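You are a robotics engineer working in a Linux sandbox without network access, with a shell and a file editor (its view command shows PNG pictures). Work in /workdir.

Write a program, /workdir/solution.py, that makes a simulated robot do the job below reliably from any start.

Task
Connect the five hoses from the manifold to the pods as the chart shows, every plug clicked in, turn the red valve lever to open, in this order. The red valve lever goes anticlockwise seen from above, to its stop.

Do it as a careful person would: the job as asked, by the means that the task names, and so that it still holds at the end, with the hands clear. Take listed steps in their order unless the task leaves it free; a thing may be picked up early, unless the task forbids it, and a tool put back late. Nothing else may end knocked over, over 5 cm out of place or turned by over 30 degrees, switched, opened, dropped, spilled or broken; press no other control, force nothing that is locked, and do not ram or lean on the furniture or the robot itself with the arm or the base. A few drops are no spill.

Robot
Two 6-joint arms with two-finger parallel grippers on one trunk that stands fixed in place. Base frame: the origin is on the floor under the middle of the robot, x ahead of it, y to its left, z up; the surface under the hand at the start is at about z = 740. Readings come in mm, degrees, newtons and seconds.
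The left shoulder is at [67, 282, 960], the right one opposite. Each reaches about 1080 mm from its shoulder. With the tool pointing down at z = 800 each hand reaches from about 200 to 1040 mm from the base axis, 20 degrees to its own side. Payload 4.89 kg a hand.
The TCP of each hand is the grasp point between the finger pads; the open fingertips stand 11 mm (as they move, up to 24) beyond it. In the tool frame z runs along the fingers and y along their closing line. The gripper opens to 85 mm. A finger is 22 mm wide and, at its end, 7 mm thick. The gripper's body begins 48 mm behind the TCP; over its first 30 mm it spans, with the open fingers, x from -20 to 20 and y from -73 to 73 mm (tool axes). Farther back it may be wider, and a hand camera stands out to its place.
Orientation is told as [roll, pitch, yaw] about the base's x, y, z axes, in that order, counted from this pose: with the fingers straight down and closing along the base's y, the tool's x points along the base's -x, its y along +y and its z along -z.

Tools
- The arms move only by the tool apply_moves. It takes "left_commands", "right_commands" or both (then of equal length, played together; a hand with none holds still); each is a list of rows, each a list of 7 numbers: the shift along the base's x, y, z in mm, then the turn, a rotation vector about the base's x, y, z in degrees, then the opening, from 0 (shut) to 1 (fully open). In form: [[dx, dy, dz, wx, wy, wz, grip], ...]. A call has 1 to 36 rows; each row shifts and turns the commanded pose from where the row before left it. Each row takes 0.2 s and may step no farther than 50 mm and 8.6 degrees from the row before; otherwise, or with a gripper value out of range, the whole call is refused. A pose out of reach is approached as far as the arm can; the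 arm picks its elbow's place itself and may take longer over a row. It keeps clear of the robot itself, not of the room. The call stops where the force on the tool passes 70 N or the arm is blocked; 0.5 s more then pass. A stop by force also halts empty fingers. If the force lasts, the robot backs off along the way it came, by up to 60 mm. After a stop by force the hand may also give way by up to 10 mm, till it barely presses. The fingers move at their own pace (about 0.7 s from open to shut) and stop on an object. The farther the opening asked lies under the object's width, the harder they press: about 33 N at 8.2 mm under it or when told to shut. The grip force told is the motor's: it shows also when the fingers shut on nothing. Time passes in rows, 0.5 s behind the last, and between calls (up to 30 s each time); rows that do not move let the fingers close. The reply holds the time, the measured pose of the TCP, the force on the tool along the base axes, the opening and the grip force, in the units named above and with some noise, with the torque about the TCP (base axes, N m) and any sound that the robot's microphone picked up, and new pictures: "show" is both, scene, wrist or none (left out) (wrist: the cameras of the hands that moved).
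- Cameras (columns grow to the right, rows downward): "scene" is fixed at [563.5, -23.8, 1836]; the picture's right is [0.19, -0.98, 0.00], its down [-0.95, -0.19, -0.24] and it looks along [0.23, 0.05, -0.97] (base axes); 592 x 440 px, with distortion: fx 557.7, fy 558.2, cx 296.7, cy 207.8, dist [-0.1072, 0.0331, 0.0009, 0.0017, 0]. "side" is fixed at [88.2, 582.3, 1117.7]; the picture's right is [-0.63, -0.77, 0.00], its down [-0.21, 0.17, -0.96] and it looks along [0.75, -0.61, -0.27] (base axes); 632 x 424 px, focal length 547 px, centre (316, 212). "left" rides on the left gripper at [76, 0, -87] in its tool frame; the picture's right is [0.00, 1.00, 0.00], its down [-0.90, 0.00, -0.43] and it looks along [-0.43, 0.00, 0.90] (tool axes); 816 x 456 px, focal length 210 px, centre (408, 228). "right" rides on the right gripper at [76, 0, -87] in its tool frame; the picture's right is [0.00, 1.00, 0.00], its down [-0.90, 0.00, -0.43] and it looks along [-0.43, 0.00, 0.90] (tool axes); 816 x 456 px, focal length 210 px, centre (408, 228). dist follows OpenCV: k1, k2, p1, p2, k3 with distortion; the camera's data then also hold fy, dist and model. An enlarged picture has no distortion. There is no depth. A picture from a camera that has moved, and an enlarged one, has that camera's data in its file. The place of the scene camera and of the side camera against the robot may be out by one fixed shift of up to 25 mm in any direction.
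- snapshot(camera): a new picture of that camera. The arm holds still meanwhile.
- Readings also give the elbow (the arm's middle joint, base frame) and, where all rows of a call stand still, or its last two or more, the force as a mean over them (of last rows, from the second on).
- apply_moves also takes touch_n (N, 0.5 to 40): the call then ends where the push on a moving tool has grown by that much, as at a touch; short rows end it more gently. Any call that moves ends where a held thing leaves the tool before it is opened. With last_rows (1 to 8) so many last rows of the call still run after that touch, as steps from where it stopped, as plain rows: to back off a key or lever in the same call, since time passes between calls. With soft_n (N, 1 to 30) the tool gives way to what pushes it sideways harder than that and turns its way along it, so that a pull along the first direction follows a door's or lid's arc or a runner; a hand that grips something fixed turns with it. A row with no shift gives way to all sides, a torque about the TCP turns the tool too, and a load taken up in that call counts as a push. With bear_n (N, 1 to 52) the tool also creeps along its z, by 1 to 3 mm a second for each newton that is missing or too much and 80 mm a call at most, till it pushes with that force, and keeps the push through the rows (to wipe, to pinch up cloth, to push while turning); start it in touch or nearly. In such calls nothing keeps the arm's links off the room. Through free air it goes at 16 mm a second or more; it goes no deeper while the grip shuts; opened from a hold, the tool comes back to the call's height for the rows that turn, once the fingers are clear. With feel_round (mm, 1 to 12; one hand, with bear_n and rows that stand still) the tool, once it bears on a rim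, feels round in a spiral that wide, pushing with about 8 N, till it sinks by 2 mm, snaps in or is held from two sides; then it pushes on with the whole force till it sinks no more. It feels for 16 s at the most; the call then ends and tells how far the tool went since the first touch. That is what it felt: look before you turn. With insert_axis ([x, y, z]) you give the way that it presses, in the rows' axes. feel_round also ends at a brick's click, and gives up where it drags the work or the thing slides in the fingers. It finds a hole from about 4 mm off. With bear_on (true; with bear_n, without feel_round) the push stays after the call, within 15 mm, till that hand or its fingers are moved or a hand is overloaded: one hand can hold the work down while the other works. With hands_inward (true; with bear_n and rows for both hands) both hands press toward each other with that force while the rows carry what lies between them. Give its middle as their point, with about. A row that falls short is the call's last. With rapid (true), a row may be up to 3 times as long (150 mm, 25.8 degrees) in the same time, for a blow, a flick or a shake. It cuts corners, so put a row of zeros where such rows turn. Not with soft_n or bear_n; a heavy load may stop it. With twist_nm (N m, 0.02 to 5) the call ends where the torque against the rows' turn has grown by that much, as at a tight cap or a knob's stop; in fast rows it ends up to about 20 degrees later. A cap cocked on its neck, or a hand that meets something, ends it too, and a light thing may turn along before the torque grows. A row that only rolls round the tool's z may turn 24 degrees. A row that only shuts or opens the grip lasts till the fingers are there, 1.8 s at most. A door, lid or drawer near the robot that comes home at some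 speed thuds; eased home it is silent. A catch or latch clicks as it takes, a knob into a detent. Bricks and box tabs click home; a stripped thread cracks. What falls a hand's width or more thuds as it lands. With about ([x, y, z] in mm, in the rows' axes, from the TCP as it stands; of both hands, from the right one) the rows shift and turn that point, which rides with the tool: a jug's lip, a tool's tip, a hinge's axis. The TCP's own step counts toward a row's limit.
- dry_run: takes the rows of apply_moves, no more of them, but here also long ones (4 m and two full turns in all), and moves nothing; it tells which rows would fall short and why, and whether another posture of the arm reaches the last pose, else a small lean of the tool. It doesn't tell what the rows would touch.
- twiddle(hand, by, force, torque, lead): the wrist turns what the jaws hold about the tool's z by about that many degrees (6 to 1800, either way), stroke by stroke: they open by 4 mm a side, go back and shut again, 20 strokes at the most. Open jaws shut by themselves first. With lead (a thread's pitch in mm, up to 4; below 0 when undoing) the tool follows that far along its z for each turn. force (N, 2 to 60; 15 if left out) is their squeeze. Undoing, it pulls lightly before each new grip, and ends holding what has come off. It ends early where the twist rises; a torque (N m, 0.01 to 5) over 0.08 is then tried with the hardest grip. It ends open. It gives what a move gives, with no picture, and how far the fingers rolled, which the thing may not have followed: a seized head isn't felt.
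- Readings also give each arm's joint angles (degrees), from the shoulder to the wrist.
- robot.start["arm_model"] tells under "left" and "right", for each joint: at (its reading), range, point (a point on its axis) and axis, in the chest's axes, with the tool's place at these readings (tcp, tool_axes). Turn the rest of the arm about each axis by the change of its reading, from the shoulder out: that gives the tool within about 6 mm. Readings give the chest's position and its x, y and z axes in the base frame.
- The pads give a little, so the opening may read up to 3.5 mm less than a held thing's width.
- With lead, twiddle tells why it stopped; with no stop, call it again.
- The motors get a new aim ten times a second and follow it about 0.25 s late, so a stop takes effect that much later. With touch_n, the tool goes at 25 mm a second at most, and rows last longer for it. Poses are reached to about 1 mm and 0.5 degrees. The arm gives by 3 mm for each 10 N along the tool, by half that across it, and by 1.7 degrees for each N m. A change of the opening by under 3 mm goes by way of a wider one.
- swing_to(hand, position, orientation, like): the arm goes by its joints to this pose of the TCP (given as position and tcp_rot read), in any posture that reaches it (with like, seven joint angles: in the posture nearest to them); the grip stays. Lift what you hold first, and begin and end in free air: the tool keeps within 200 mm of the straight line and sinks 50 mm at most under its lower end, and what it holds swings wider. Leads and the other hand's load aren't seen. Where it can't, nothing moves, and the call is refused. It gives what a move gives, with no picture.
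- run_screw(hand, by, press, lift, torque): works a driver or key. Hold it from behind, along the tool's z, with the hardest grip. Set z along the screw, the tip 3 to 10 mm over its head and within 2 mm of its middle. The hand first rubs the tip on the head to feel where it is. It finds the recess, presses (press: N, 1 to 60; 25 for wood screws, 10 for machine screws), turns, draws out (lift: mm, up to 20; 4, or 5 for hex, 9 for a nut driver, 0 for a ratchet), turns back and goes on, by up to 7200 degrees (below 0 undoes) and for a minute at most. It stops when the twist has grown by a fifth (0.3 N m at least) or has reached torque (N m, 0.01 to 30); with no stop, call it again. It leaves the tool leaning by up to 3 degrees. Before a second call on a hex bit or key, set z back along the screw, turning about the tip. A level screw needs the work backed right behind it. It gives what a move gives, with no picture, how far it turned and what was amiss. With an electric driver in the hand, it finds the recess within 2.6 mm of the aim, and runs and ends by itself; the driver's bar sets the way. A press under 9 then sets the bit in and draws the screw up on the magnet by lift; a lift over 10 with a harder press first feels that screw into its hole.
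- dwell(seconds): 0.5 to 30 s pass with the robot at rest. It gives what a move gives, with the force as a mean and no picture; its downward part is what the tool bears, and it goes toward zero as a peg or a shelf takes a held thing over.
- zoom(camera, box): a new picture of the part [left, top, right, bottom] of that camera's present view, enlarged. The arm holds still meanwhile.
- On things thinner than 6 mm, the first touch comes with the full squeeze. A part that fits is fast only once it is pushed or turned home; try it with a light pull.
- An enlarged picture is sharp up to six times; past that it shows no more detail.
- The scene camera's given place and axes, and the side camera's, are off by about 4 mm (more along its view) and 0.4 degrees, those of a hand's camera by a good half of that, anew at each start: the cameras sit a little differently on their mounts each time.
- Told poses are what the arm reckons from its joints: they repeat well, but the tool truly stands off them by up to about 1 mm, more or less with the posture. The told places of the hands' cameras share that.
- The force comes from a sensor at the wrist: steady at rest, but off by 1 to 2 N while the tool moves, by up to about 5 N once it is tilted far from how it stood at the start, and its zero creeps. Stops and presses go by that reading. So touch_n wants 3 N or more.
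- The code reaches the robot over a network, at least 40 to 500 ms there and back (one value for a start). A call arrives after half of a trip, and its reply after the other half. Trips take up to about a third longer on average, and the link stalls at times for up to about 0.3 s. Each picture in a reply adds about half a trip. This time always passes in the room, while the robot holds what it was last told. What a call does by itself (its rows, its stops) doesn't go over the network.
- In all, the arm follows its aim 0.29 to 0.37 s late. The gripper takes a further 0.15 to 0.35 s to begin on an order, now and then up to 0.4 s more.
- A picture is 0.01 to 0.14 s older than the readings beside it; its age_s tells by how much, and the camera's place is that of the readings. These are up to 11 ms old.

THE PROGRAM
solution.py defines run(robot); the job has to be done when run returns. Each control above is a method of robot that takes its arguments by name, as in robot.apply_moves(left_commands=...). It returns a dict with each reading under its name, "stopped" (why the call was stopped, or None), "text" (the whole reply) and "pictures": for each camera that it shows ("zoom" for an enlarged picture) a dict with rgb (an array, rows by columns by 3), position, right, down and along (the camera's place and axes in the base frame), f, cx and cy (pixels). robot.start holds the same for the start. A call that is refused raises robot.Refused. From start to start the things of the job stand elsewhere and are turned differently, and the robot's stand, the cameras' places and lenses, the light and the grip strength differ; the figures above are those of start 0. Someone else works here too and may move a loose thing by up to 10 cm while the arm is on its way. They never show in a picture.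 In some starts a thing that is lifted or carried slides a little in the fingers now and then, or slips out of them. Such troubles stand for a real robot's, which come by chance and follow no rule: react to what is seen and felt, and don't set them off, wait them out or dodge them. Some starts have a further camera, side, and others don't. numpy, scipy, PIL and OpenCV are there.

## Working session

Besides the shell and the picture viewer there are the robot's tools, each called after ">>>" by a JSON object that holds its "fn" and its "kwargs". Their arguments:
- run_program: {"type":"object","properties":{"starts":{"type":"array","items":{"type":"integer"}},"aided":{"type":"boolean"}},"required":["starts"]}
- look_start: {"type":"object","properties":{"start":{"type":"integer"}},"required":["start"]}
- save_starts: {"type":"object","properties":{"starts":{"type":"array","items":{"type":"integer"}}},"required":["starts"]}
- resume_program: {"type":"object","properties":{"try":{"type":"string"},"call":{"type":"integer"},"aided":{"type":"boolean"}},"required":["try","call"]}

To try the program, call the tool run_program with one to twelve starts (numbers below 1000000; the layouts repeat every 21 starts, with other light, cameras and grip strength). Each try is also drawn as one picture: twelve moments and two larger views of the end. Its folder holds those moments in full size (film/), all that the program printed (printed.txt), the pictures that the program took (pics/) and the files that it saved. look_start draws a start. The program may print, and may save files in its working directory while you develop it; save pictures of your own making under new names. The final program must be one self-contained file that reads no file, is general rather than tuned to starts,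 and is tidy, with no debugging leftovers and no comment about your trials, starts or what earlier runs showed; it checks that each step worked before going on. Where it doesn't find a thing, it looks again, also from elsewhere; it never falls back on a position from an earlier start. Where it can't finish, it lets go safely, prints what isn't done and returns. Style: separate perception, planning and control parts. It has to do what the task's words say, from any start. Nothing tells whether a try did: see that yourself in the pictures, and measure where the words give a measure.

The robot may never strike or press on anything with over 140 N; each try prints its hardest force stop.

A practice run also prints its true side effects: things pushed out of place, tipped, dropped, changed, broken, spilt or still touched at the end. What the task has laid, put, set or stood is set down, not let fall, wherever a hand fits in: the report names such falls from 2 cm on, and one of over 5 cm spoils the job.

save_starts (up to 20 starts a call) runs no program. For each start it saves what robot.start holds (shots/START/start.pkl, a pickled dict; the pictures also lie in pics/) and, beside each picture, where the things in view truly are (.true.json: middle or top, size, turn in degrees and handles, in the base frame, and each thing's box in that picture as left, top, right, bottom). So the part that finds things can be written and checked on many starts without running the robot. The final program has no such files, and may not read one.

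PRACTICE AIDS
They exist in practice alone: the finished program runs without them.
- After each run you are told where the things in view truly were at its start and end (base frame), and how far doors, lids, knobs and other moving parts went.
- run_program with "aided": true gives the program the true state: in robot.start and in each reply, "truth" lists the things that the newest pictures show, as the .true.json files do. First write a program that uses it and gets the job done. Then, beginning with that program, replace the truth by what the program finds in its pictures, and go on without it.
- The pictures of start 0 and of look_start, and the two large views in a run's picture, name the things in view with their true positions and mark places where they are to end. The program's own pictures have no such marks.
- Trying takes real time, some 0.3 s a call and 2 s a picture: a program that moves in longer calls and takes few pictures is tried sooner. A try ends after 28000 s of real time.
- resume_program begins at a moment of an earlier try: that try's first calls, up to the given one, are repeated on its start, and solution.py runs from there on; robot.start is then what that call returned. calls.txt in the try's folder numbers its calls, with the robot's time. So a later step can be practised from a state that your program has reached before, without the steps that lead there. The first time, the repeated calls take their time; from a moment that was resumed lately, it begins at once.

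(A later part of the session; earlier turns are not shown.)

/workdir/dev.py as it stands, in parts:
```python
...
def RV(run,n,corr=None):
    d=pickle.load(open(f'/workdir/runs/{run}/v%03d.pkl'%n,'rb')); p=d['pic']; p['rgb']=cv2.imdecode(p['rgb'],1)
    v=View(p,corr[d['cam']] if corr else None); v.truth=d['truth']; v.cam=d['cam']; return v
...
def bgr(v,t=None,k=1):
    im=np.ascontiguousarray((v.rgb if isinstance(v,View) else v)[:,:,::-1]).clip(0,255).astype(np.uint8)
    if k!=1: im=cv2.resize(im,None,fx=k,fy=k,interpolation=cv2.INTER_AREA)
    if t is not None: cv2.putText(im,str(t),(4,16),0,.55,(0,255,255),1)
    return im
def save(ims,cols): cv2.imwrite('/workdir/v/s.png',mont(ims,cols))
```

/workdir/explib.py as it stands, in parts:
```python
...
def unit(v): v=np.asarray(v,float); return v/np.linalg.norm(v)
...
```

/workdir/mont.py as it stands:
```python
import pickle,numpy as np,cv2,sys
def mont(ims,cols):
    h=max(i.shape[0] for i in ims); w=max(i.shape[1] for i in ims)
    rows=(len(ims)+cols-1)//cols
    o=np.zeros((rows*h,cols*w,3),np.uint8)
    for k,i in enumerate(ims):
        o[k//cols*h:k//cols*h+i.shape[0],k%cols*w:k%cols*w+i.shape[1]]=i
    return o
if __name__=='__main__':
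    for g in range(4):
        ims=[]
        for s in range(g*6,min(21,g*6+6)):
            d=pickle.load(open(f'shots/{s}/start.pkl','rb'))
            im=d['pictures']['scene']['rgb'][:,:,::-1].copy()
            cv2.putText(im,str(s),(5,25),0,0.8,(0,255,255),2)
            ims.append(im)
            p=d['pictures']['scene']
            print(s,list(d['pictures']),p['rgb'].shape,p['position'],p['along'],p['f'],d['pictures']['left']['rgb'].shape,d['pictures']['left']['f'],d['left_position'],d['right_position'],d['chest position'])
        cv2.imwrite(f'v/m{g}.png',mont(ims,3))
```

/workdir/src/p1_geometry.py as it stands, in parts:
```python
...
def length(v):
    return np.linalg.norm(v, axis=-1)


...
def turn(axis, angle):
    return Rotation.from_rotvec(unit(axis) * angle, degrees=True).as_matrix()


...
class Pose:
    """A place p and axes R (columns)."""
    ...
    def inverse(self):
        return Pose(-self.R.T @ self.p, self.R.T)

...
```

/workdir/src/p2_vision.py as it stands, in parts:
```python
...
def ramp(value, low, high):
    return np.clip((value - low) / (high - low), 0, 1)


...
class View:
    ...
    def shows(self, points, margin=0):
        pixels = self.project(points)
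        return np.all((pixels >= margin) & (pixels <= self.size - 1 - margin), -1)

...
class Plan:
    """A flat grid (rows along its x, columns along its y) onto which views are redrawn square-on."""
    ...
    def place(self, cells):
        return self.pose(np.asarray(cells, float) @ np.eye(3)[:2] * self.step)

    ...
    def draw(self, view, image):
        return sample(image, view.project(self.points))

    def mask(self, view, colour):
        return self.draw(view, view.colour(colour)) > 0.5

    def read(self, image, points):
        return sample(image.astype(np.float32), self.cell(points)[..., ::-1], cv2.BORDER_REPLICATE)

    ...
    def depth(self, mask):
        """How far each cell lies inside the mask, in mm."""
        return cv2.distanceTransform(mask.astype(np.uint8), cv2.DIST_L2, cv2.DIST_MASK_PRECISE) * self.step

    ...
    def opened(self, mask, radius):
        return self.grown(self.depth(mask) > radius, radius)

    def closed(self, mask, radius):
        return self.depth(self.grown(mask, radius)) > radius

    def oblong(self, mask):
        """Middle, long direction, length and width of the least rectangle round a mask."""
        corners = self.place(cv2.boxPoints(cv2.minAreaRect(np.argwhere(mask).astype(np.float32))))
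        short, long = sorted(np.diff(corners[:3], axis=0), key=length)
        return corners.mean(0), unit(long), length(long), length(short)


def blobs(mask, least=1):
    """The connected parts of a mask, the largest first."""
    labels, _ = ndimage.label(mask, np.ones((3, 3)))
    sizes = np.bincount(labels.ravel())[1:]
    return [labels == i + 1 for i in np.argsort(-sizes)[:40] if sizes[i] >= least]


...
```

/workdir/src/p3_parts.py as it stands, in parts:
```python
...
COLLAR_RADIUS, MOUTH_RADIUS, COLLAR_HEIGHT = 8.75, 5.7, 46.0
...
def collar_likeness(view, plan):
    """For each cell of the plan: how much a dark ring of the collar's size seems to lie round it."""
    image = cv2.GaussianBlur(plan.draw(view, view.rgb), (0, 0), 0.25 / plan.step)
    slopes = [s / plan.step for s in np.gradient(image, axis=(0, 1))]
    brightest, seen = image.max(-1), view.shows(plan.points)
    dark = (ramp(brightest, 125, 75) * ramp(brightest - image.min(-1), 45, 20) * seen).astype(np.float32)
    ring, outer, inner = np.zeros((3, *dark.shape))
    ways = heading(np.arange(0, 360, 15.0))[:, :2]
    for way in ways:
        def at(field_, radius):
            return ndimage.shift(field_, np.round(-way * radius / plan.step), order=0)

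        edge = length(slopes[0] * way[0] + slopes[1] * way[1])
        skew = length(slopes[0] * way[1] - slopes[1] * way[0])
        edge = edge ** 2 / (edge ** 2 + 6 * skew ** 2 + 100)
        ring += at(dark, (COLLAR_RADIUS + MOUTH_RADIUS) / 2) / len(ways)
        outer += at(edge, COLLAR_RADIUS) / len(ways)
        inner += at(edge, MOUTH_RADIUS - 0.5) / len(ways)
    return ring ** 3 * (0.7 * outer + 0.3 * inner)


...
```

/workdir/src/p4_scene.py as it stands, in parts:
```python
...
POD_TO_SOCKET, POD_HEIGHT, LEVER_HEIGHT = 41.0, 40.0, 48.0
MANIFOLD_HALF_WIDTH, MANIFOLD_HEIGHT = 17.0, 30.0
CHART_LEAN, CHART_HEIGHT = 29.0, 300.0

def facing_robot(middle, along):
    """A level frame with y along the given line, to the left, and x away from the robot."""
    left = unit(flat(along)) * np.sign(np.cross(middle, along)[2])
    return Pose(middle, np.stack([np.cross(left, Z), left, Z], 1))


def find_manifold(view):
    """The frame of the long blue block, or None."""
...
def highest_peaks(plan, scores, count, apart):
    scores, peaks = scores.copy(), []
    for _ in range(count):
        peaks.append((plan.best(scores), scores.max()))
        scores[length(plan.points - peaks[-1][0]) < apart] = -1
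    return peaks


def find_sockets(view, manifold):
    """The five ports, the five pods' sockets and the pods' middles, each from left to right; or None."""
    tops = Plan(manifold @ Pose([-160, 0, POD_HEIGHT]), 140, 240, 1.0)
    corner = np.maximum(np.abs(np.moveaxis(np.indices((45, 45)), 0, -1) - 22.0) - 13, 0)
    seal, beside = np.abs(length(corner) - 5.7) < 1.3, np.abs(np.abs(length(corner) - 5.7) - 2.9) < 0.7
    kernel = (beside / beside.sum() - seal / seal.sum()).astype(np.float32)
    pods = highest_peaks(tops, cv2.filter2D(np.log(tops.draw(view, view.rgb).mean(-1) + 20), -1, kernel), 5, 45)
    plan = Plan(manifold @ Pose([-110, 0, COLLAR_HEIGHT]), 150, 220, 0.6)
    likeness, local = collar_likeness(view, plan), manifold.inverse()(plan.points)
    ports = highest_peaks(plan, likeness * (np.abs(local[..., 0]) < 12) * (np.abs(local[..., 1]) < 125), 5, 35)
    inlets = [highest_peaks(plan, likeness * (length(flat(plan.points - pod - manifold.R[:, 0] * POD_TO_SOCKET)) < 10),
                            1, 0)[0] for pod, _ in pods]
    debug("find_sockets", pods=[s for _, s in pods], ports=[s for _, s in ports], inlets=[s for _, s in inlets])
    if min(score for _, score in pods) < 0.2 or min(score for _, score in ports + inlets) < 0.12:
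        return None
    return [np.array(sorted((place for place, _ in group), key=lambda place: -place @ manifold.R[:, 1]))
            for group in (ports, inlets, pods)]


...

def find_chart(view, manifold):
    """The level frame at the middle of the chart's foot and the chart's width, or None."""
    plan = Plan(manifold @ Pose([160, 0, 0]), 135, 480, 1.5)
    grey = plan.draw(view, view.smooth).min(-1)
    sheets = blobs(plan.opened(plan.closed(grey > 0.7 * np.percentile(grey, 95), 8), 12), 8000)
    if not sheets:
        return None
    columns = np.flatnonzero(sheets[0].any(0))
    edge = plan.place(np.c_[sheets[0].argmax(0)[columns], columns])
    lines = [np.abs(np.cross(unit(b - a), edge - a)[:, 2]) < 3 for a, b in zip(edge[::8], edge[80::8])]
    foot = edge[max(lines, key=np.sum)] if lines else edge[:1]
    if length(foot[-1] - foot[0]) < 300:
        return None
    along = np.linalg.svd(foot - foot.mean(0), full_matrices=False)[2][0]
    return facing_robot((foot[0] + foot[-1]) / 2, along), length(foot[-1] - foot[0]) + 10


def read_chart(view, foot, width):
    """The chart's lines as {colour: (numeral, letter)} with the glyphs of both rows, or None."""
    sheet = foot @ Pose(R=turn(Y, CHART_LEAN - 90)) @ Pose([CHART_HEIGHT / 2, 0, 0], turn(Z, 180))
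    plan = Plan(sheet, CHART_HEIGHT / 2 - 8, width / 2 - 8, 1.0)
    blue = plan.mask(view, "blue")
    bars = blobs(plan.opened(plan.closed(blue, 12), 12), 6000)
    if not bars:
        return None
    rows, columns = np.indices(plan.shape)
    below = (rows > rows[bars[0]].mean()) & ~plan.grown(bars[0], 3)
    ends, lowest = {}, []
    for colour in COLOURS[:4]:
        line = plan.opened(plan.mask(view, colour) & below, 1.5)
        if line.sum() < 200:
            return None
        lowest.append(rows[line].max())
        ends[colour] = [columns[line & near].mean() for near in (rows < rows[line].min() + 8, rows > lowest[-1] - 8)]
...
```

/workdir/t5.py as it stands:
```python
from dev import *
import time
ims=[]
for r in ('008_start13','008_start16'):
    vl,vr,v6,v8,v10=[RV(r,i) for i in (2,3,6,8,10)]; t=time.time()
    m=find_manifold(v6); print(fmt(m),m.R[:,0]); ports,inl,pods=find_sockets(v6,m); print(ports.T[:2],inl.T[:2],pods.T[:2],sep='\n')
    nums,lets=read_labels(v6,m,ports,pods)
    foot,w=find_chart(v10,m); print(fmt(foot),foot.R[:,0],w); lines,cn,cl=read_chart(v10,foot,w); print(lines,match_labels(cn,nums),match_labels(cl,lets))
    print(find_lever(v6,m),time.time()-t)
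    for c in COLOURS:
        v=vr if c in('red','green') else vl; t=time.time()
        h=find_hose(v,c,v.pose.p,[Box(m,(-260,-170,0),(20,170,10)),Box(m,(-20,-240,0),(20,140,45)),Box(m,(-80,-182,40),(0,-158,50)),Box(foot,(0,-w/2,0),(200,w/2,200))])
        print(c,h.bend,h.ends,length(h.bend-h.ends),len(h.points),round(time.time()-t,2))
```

View /workdir/v/s.png

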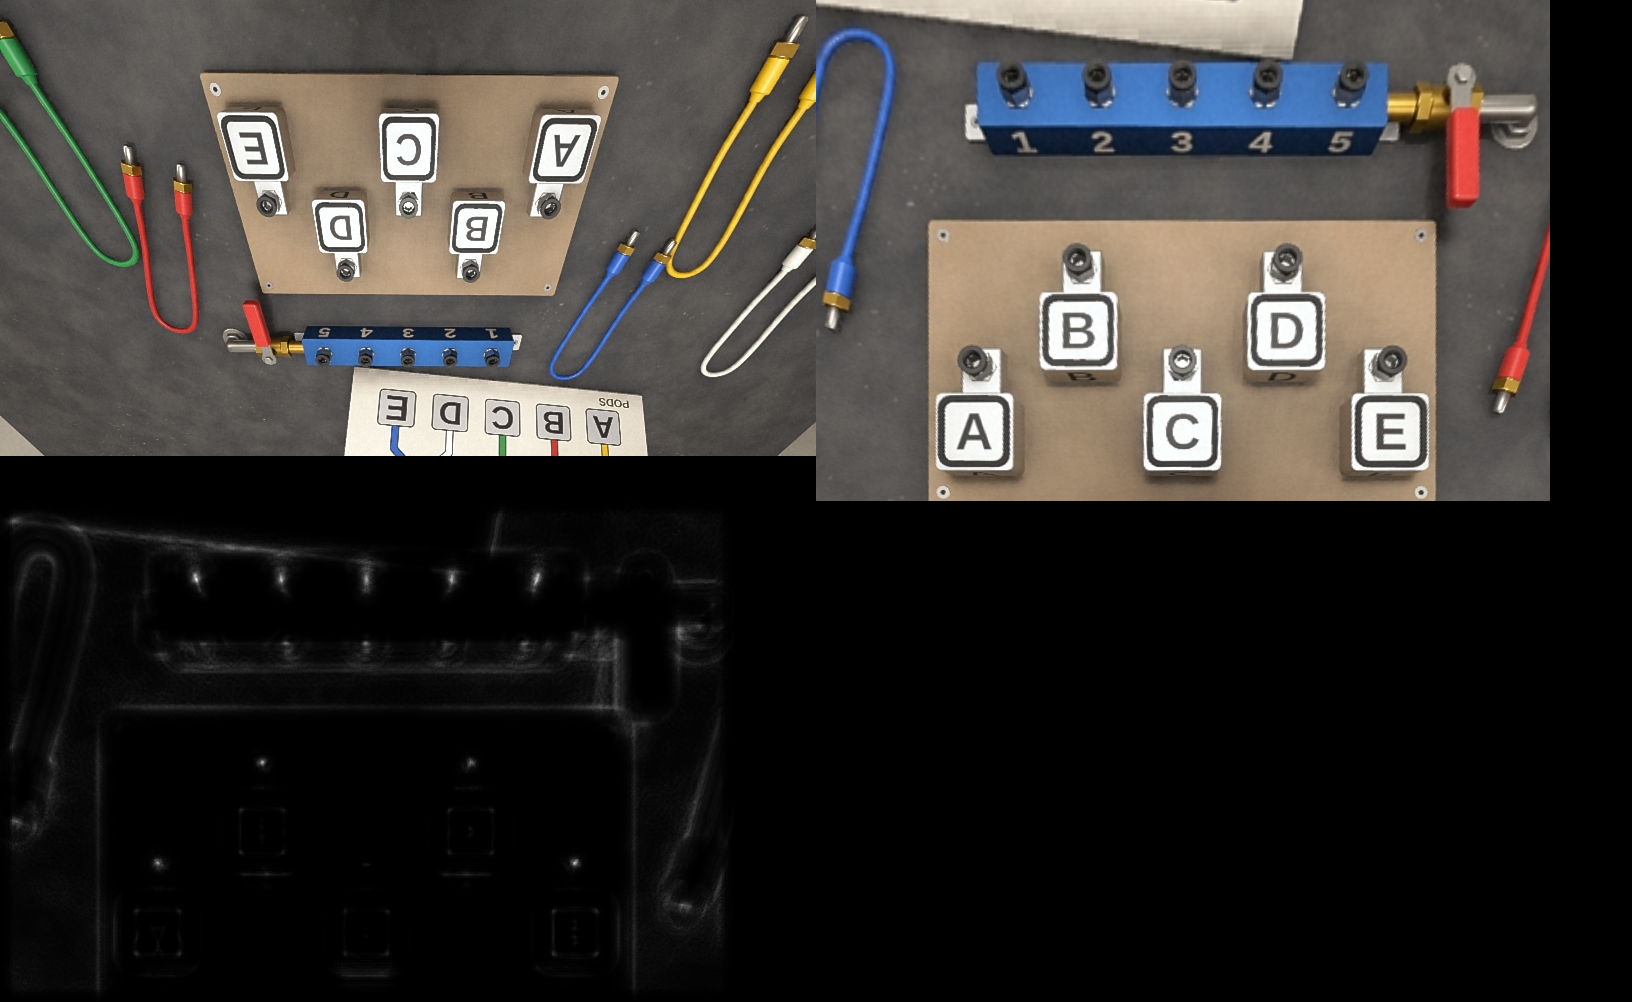

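```bash
cd /workdir && python3 - <<'E'
from dev import *
v=RV('008_start13',6)
m=find_manifold(v)
for y in (0,124):
    c=np.array([730,y,786.]); 
    plan=Plan(Pose(c),14,14,2.0)
    print(plan.draw(v,v.rgb).max(-1).astype(int))
E
sed -i 's/dark = (ramp(brightest, 125, 75)/dark = (ramp(brightest, 190, 100)/' src/p3_parts.py; python3 t5.py
```

```text
[[126 254 252 254 250 253 252 255 255 252 252 253 126 144 144]
 [123 253 254 255 247 243 248 244 252 253 254 253 131 140 147]
 [130 255 254 251 177 122 105 123  56 200 254 255 130 139 144]
 [130 253 255 151 129 100  54  83 129 110 254 253 126 142 146]
 [136 253 224 134  84 127 143 131  85 122 154 254 134 138 145]
 [132 251 240 112 140 119 103 121 139 108 247 240 134 140 144]
 [132 246 242 138 112 250 254 254 123 137 190 246 133 141 146]
 [136 246 133 134 170 221 253 251 229 122 114 254 129 140 149]
 [141 245 137 132  72  71  88  70 177 105 126 255 128 146 147]
 [138 240 202 131  59 150 130 183  64 121 172 255 133 153 154]
 [143 241 254 131 124  46  44  57 111 129 240 255 130 160 157]
 [158 167 174 146 128 133 135 134 129 132 191 189 142 163 162]
 [164 167 166 164 160 138 131 139 154 162 162 163 164 166 165]
 [167 171 168 165 166 161 167 165 163 165 164 166 167 167 165]
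 [167 170 171 168 163 164 169 167 165 167 168 169 171 172 174]]
[[253 251 248 244 237 232 232 235 235 238 191 147 152 155 157]
 [249 249 242 219 212 215 204 209 222 232 170 153 155 159 155]
 [248 251 182 224 102  93 117 168 188 217 171 155 157 156 159]
 [249 221 146 100 102 108  59  56 112 212 169 157 156 154 161]
 [253 137 103 108 102  67  82  96  90  88 150 155 158 153 156]
 [217 175 112  88  68  99  94  73  82  95  88 157 155 154 159]
 [199 218 113  66  94  84 199 112 143  46  97  90 159 160 158]
 [254 178 119  55  95 144 186  67  85  68  72  93 166 159 157]
 [253 237 134  80 101  41  38  46  48  39  65  96 165 168 164]
 [251 254 166 133  95  46  34  74  55  67  87  94 178 171 164]
 [254 254 252 249  91  95  33  47  65  80  93 127 171 170 169]
 [173 169 168 170 173  89  97  96  97  95 120 164 171 169 172]
 [151 153 152 154 153 154 135 112 131 158 166 164 171 168 172]
 [157 152 152 160 156 156 163 165 168 168 169 171 174 175 175]
 [164 157 158 157 159 162 164 169 169 168 170 174 175 177 177]]
[907.  -2. 740.]^[0. 0. 1.] [1. 0. 0.]
  # find_sockets pods=[0.48, 0.47, 0.46, 0.45, 0.44] ports=[0.58, 0.55, 0.53, 0.51, 0.50] inlets=[0.30, 0.75, 0.72, 0.61, 0.62]
[[ 900.2  902.6  902.6  902.6  902.6]
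 [ 100.2   49.8   -1.8  -53.4 -105. ]]
[[ 731.6  792.8  729.2  792.8  731.6]
 [ 124.8   61.2   -1.2  -64.8 -128.4]]
[[ 689.  750.  689.  750.  689.]
 [ 125.   62.   -2.  -65. -128.]]
[983.8 160.8 740. ]^[0. 0. 1.] [ 0.99 -0.11  0.  ] 379.724897728027
  # match_labels diagonal=[0.96 0.7  0.68 0.8  0.03] rest=0.59
  # match_labels diagonal=[0.93 0.97 0.99 0.98 0.93] rest=0.70
{'red': (0, 1), 'yellow': (1, 0), 'green': (2, 2), 'blue': (3, 4), 'white': (4, 3)} [0 1 2 3 4] [0 1 2 3 4]
(array([ 851.25, -169.5 ,  788.  ]), array([1., 0., 0.])) 1.329676628112793
red [ 881.52 -295.34  744.  ] [ 725.38 -242.91  744.  ] 164.70973888594054 234 0.59
yellow [809.58 307.21 744.  ] [643.08 309.84 744.  ] 166.5180963728191 200 0.52
green [ 795.35 -315.56  744.  ] [ 631.08 -333.42  744.  ] 165.23229885866033 222 0.42
blue [959.85 215.7  744.  ] [804.26 247.23 744.  ] 158.7518176631338 227 0.52
white [952.84 421.54 744.  ] [792.12 437.76 744.  ] 161.54077098289815 208 0.54
[909. -51. 740.]^[0. 0. 1.] [1. 0. 0.]
  # find_sockets pods=[0.26, 0.26, 0.23, 0.23, 0.23] ports=[0.55, 0.52, 0.50, 0.50, 0.48] inlets=[0.00, 0.51, 0.53, 0.15, 0.00]Traceback (most recent call last):
  File "/workdir/t5.py", line 6, in <module>
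    m=find_manifold(v6); print(fmt(m),m.R[:,0]); ports,inl,pods=find_sockets(v6,m); print(ports.T[:2],inl.T[:2],pods.T[:2],sep='\n')
                                                 ^^^^^^^^^^^^^^
TypeError: cannot unpack non-iterable NoneType object
```

```bash
cd /workdir && python3 - <<'E'
from dev import *
v=RV('008_start16',6)
m=find_manifold(v)
plan = Plan(m @ Pose([-110, 0, COLLAR_HEIGHT]), 150, 220, 0.6)
v8=RV('008_start16',8)
save([bgr(v),bgr(plan.draw(v,v.rgb)[::-1,::-1]),bgr(v8),bgr(plan.draw(v8,v8.rgb)[::-1,::-1])],2)
E
```

```text
(no output)
```

View /workdir/v/s.png

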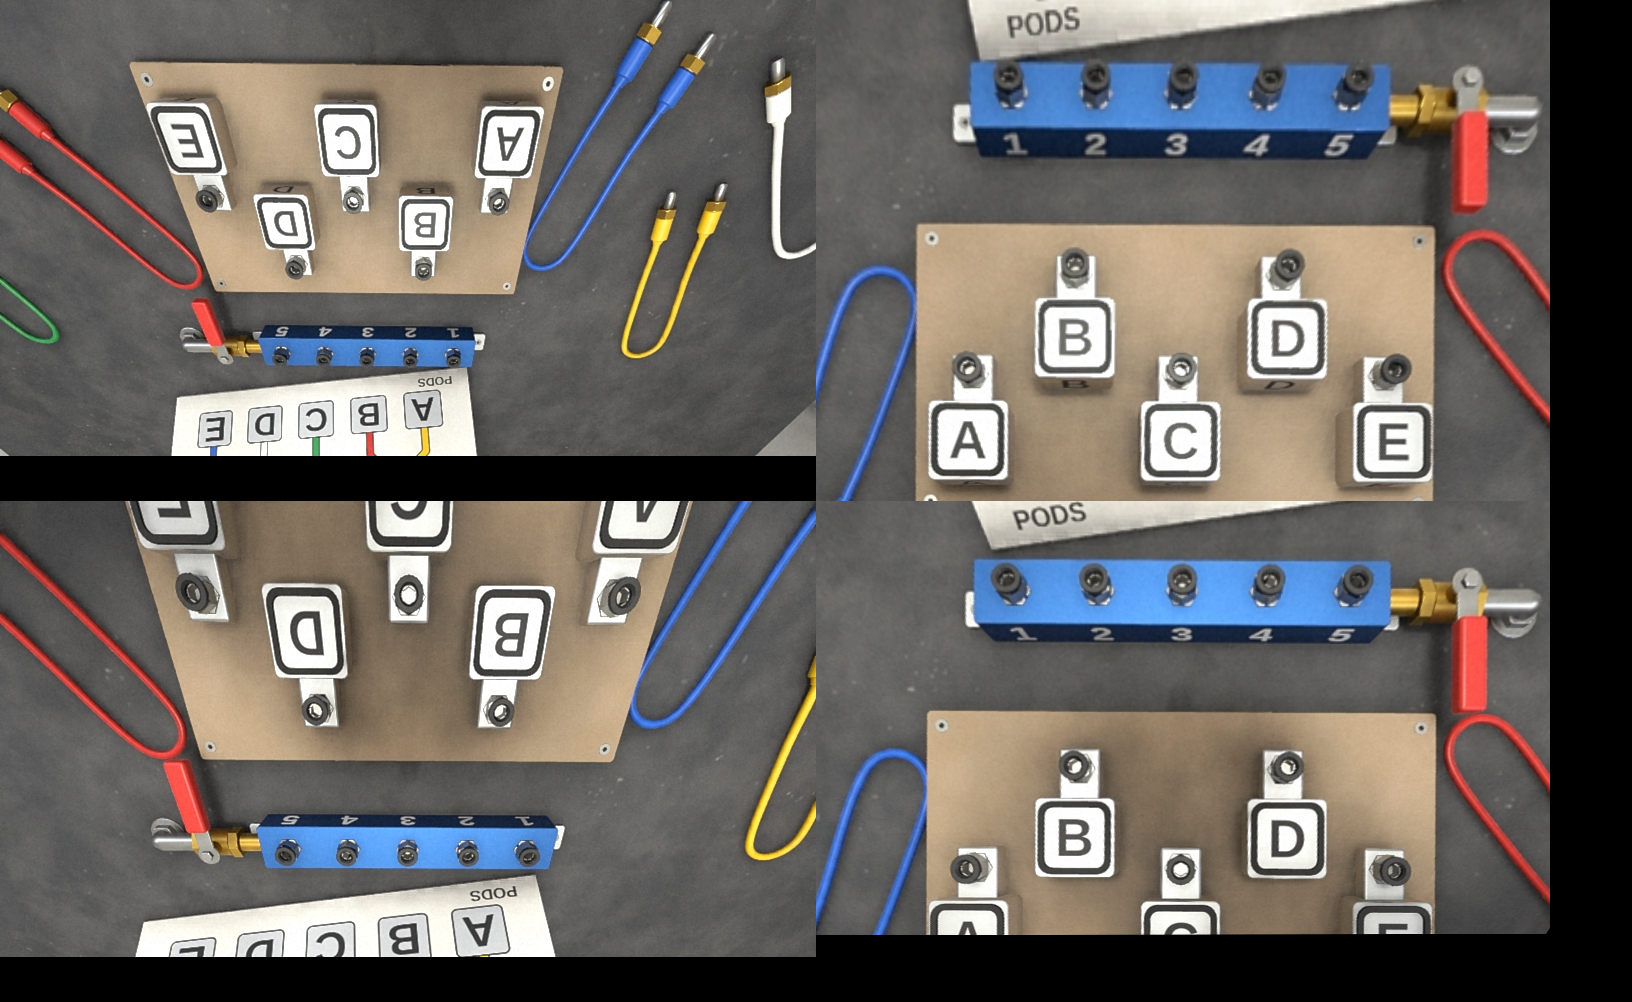

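```bash
cd /workdir && python3 - <<'E'
import re
s=open('src/p4_scene.py').read()
old=s[s.index('def find_sockets'):s.index('    plan = Plan(manifold @ Pose([-110, 0, COLLAR_HEIGHT])')]
new='''def pod_likeness(view, plan):
    """For each cell of the plan: how much the dark, rounded square of a pod's lid seems to lie round it."""
    grey = np.log(plan.draw(view, view.rgb).mean(-1) + 20)
    out = length(np.maximum(np.abs(np.moveaxis(np.indices((49, 49)), 0, -1) - 24.0) * plan.step - 13, 0))
    scores = []
    for radius in np.arange(4.5, 7.6, 0.5):
        seal, beside = ramp(np.abs(out - radius), 1.7, 0.7), ramp(np.abs(np.abs(out - radius) - 2.9), 1.1, 0.1)
        scores.append(cv2.filter2D(grey, -1, (beside / beside.sum() - seal / seal.sum()).astype(np.float32)))
    return np.max(scores, 0) * (plan.depth(view.shows(plan.points, 2)) > 30)


def find_sockets(view, manifold):
    """The five ports, the five pods' sockets and the pods' middles, each from left to right; or None."""
    tops = Plan(manifold @ Pose([-170, 0, POD_HEIGHT]), 120, 240, 1.0)
    pods = highest_peaks(tops, pod_likeness(view, tops), 5, 45)
'''
s=s.replace(old,new)
open('src/p4_scene.py','w').write(s)
E
python3 t5.py
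```

```text
[907.  -2. 740.]^[0. 0. 1.] [1. 0. 0.]
  # find_sockets pods=[0.99, 0.98, 0.98, 0.96, 0.95] ports=[0.58, 0.55, 0.53, 0.51, 0.50] inlets=[0.72, 0.75, 0.30, 0.62, 0.61]
[[ 900.2  902.6  902.6  902.6  902.6]
 [ 100.2   49.8   -1.8  -53.4 -105. ]]
[[ 731.6  792.8  729.2  792.8  731.6]
 [ 124.8   61.2   -1.2  -64.8 -128.4]]
[[ 690.  751.  690.  751.  690.]
 [ 125.   62.   -2.  -65. -129.]]
[983.8 160.8 740. ]^[0. 0. 1.] [ 0.99 -0.11  0.  ] 379.724897728027
  # match_labels diagonal=[0.96 0.7  0.68 0.8  0.03] rest=0.59
  # match_labels diagonal=[0.93 0.97 0.99 0.98 0.93] rest=0.70
{'red': (0, 1), 'yellow': (1, 0), 'green': (2, 2), 'blue': (3, 4), 'white': (4, 3)} [0 1 2 3 4] [0 1 2 3 4]
(array([ 851.25, -169.5 ,  788.  ]), array([1., 0., 0.])) 1.3643074035644531
red [ 881.52 -295.34  744.  ] [ 725.38 -242.91  744.  ] 164.70973888594054 234 0.54
yellow [809.58 307.21 744.  ] [643.08 309.84 744.  ] 166.5180963728191 200 0.47
green [ 795.35 -315.56  744.  ] [ 631.08 -333.42  744.  ] 165.23229885866033 222 0.4
blue [959.85 215.7  744.  ] [804.26 247.23 744.  ] 158.7518176631338 227 0.39
white [952.84 421.54 744.  ] [792.12 437.76 744.  ] 161.54077098289815 208 0.38
[909. -51. 740.]^[0. 0. 1.] [1. 0. 0.]
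  # find_sockets pods=[0.98, 0.92, 0.90, 0.88, 0.86] ports=[0.55, 0.52, 0.50, 0.50, 0.48] inlets=[0.51, 0.30, 0.76, 0.70, 0.47]
[[ 904.6  904.   904.   904.   902.8]
 [  53.6    0.8  -51.4 -104.2 -157. ]]
[[ 728.2  790.6  726.4  790.6  728.2]
 [  77.6   13.4  -49.6 -115.6 -179.8]]
[[ 687.  749.  686.  749.  685.]
 [  79.   14.  -51. -116. -180.]]
[ 986.5 -181.5  740. ]^[0. 0. 1.] [ 0.99  0.14 -0.  ] 340.08180804158235Traceback (most recent call last):
  File "/workdir/t5.py", line 8, in <module>
    foot,w=find_chart(v10,m); print(fmt(foot),foot.R[:,0],w); lines,cn,cl=read_chart(v10,foot,w); print(lines,match_labels(cn,nums),match_labels(cl,lets))
                                                              ^^^^^^^^^^^
TypeError: cannot unpack non-iterable NoneType object
```

```bash
cd /workdir && python3 - <<'E'
from dev import *
ims=[]
for r in ('008_start13','008_start16'):
    m=find_manifold(RV(r,6)); v=RV(r,10)
    print([ (t['name'],{k:t[k] for k in t if k not in('name','box')}) for t in (v.truth or []) if 'chart' in t['name']])
    plan = Plan(m @ Pose([160, 0, 0]), 135, 480, 1.5)
    foot,width=find_chart(v,m)
    sheet = foot @ Pose(R=turn(Y, CHART_LEAN - 90)) @ Pose([CHART_HEIGHT / 2, 0, 0], turn(Z, 180))
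    p2 = Plan(sheet, CHART_HEIGHT / 2 - 8, width / 2 - 8, 1.0)
    ims+=[bgr(v,k=.8),bgr(plan.draw(v,v.rgb)[::-1,::-1]),bgr(p2.draw(v,v.rgb))]
save(ims,3)
E
grep -h -A12 chart shots/13/*scene*.true.json shots/16/*scene*.true.json shots/13/pics/*scene*.true.json shots/16/pics/*scene*.true.json 2>/dev/null | tr -d ' \n' | cut -c1-900
```

```text
[]
[]
```

View /workdir/v/s.png

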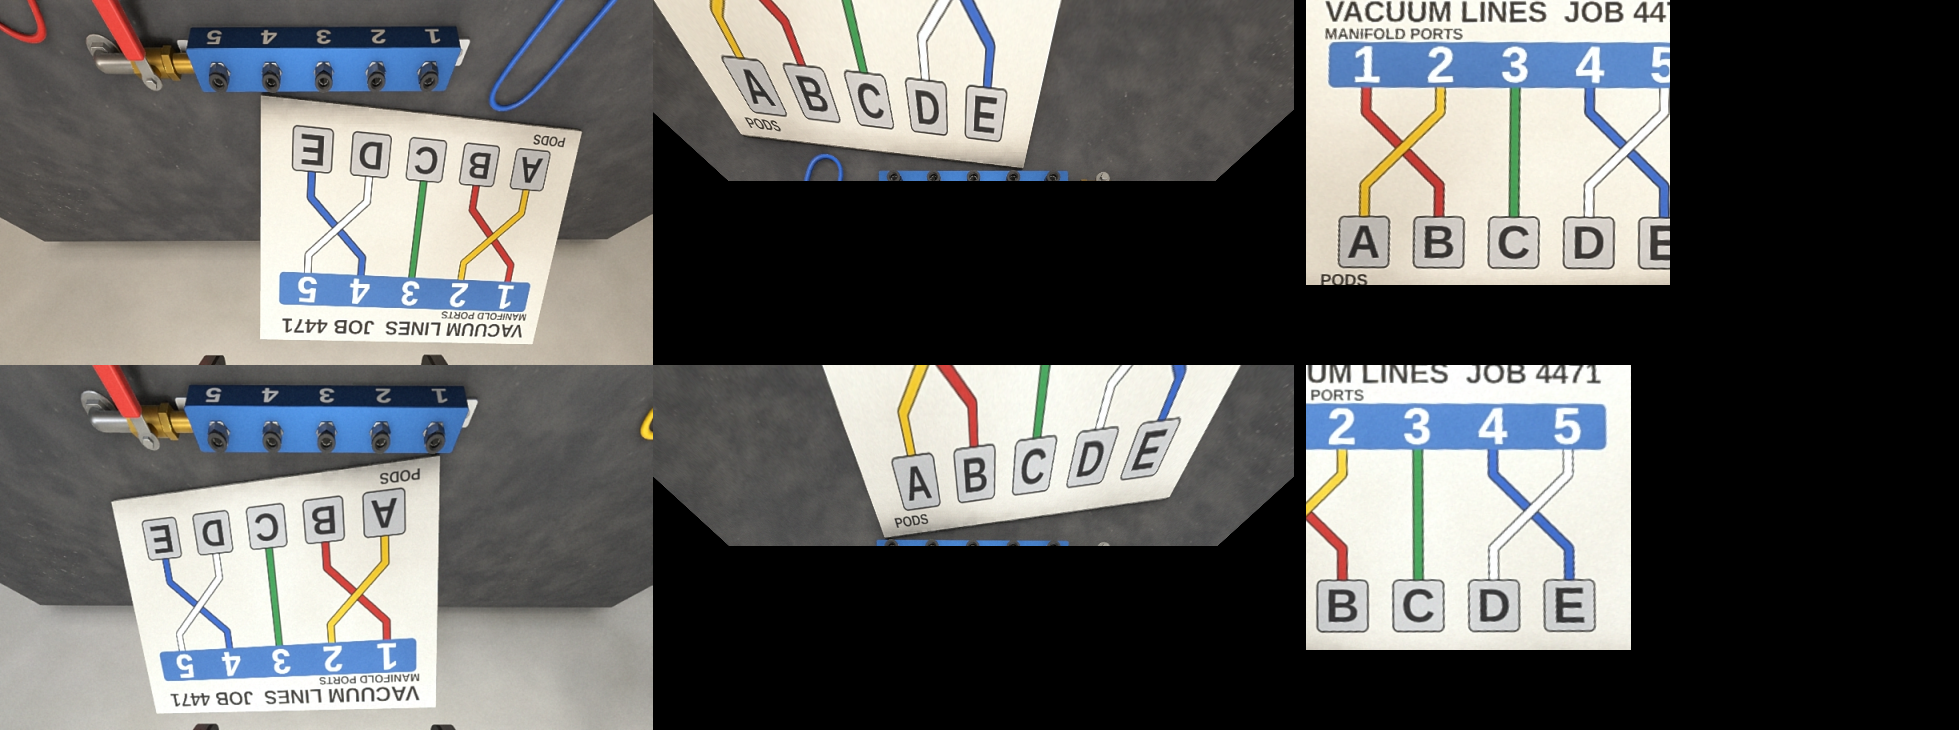

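```bash
cd /workdir && python3 - <<'E'
s=open('src/p4_scene.py').read()
old=s[s.index('def find_chart'):s.index('    rows, columns = np.indices(plan.shape)')]
new='''def chart_plan(foot, width):
    sheet = foot @ Pose(R=turn(Y, CHART_LEAN - 90)) @ Pose([CHART_HEIGHT / 2, 0, 0], turn(Z, 180))
    return Plan(sheet, CHART_HEIGHT / 2 - 8, width / 2 - 8, 1.0)


def chart_bars(plan, view):
    """The blue bar that stands for the manifold on the chart."""
    return blobs(plan.opened(plan.closed(plan.mask(view, "blue"), 12), 14), 8000)


def find_chart(view, manifold):
    """The level frame at the middle of the chart's foot and the chart's width, or None."""
    plan = Plan(manifold @ Pose([140, 0, 0]), 155, 480, 1.5)
    grey = plan.draw(view, view.smooth).min(-1)
    sheets = blobs(plan.opened(plan.closed(plan.opened(grey > 0.65 * np.percentile(grey, 95), 5), 12), 12), 8000)
    if not sheets:
        return None
    columns = np.flatnonzero(sheets[0].any(0))
    edge = plan.place(np.c_[sheets[0].argmax(0)[columns], columns])
    lines = [np.abs(np.cross(unit(b - a), edge - a)[:, 2]) < 3 for a, b in zip(edge[::8], edge[80::8])]
    edge = edge[max(lines, key=np.sum)] if lines else edge[:1]
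    if length(edge[-1] - edge[0]) < 200:
        return None
    foot = facing_robot(edge.mean(0), np.linalg.svd(edge - edge.mean(0), full_matrices=False)[2][0])
    plan = chart_plan(foot, 700)
    bars = chart_bars(plan, view)
    if not bars:
        return None
    middle, _, width, _ = plan.oblong(bars[0])
    return foot @ Pose(foot.inverse()(middle) * Y), width + 2 * CHART_MARGIN


def read_chart(view, foot, width):
    """The chart's lines as {colour: (numeral, letter)} with the glyphs of both rows, or None."""
    plan = chart_plan(foot, width)
    blue, bars = plan.mask(view, "blue"), chart_bars(plan, view)
    if not bars:
        return None
'''
s=s.replace(old,new).replace('CHART_LEAN, CHART_HEIGHT = 29.0, 300.0','CHART_LEAN, CHART_HEIGHT, CHART_MARGIN = 29.0, 300.0, 25.0')
open('src/p4_scene.py','w').write(s)
E
python3 t5.py | grep -v '^ *\[\[\|^ \['
```

```text
[907.  -2. 740.]^[0. 0. 1.] [1. 0. 0.]
  # find_sockets pods=[0.99, 0.98, 0.98, 0.96, 0.95] ports=[0.58, 0.55, 0.53, 0.51, 0.50] inlets=[0.72, 0.75, 0.30, 0.62, 0.61]
[977.3 132.9 740. ]^[0. 0. 1.] [ 0.99 -0.12  0.  ] 419.0
  # match_labels diagonal=[0.95 0.69 0.64 0.78 0.45] rest=0.60
  # match_labels diagonal=[0.99 0.96 0.98 0.99 0.96] rest=0.71
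{'red': (0, 1), 'yellow': (1, 0), 'green': (2, 2), 'blue': (3, 4), 'white': (4, 3)} [0 1 2 3 4] [0 1 2 3 4]
(array([ 851.25, -169.5 ,  788.  ]), array([1., 0., 0.])) 1.649928092956543
red [ 881.52 -295.34  744.  ] [ 725.38 -242.91  744.  ] 164.70973888594054 234 0.67
yellow [809.58 307.21 744.  ] [643.08 309.84 744.  ] 166.5180963728191 200 0.6
green [ 795.35 -315.56  744.  ] [ 631.08 -333.42  744.  ] 165.23229885866033 222 0.51
blue [959.85 215.7  744.  ] [804.26 247.23 744.  ] 158.7518176631338 227 0.5
white [952.84 421.54 744.  ] [792.12 437.76 744.  ] 161.54077098289815 208 0.5
[909. -51. 740.]^[0. 0. 1.] [1. 0. 0.]
  # find_sockets pods=[0.98, 0.92, 0.90, 0.88, 0.86] ports=[0.55, 0.52, 0.50, 0.50, 0.48] inlets=[0.51, 0.30, 0.76, 0.70, 0.47]
[ 977.1 -130.6  740. ]^[0. 0. 1.] [0.99 0.14 0.  ] 423.05420512725203
  # match_labels diagonal=[0.38 0.54 0.41 0.58 0.45] rest=0.50
  # match_labels diagonal=[0.99 0.97 0.98 0.97 0.98] rest=0.68
{'red': (0, 1), 'yellow': (1, 0), 'green': (2, 2), 'blue': (3, 4), 'white': (4, 3)} [0 1 2 3 4] [0 1 2 3 4]
(array([ 850.45, -223.05,  788.  ]), array([1., 0., 0.])) 1.4951696395874023
red [ 825.37 -238.51  744.  ] [ 691.44 -337.53  744.  ] 166.5591736983463 242 0.53
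yellow [919.23 298.77 744.  ] [754.61 297.   744.  ] 164.6314241303994 213 0.56
green [ 905.96 -459.23  744.  ] [ 748.93 -515.5   744.  ] 166.8071133910287 231 0.5
blue [800.98 137.84 744.  ] [646.65 191.46 744.  ] 163.37917174742933 230 0.49
white [782.88 416.82 744.  ] [649.93 320.21 744.  ] 164.34802211386216 249 0.48
```

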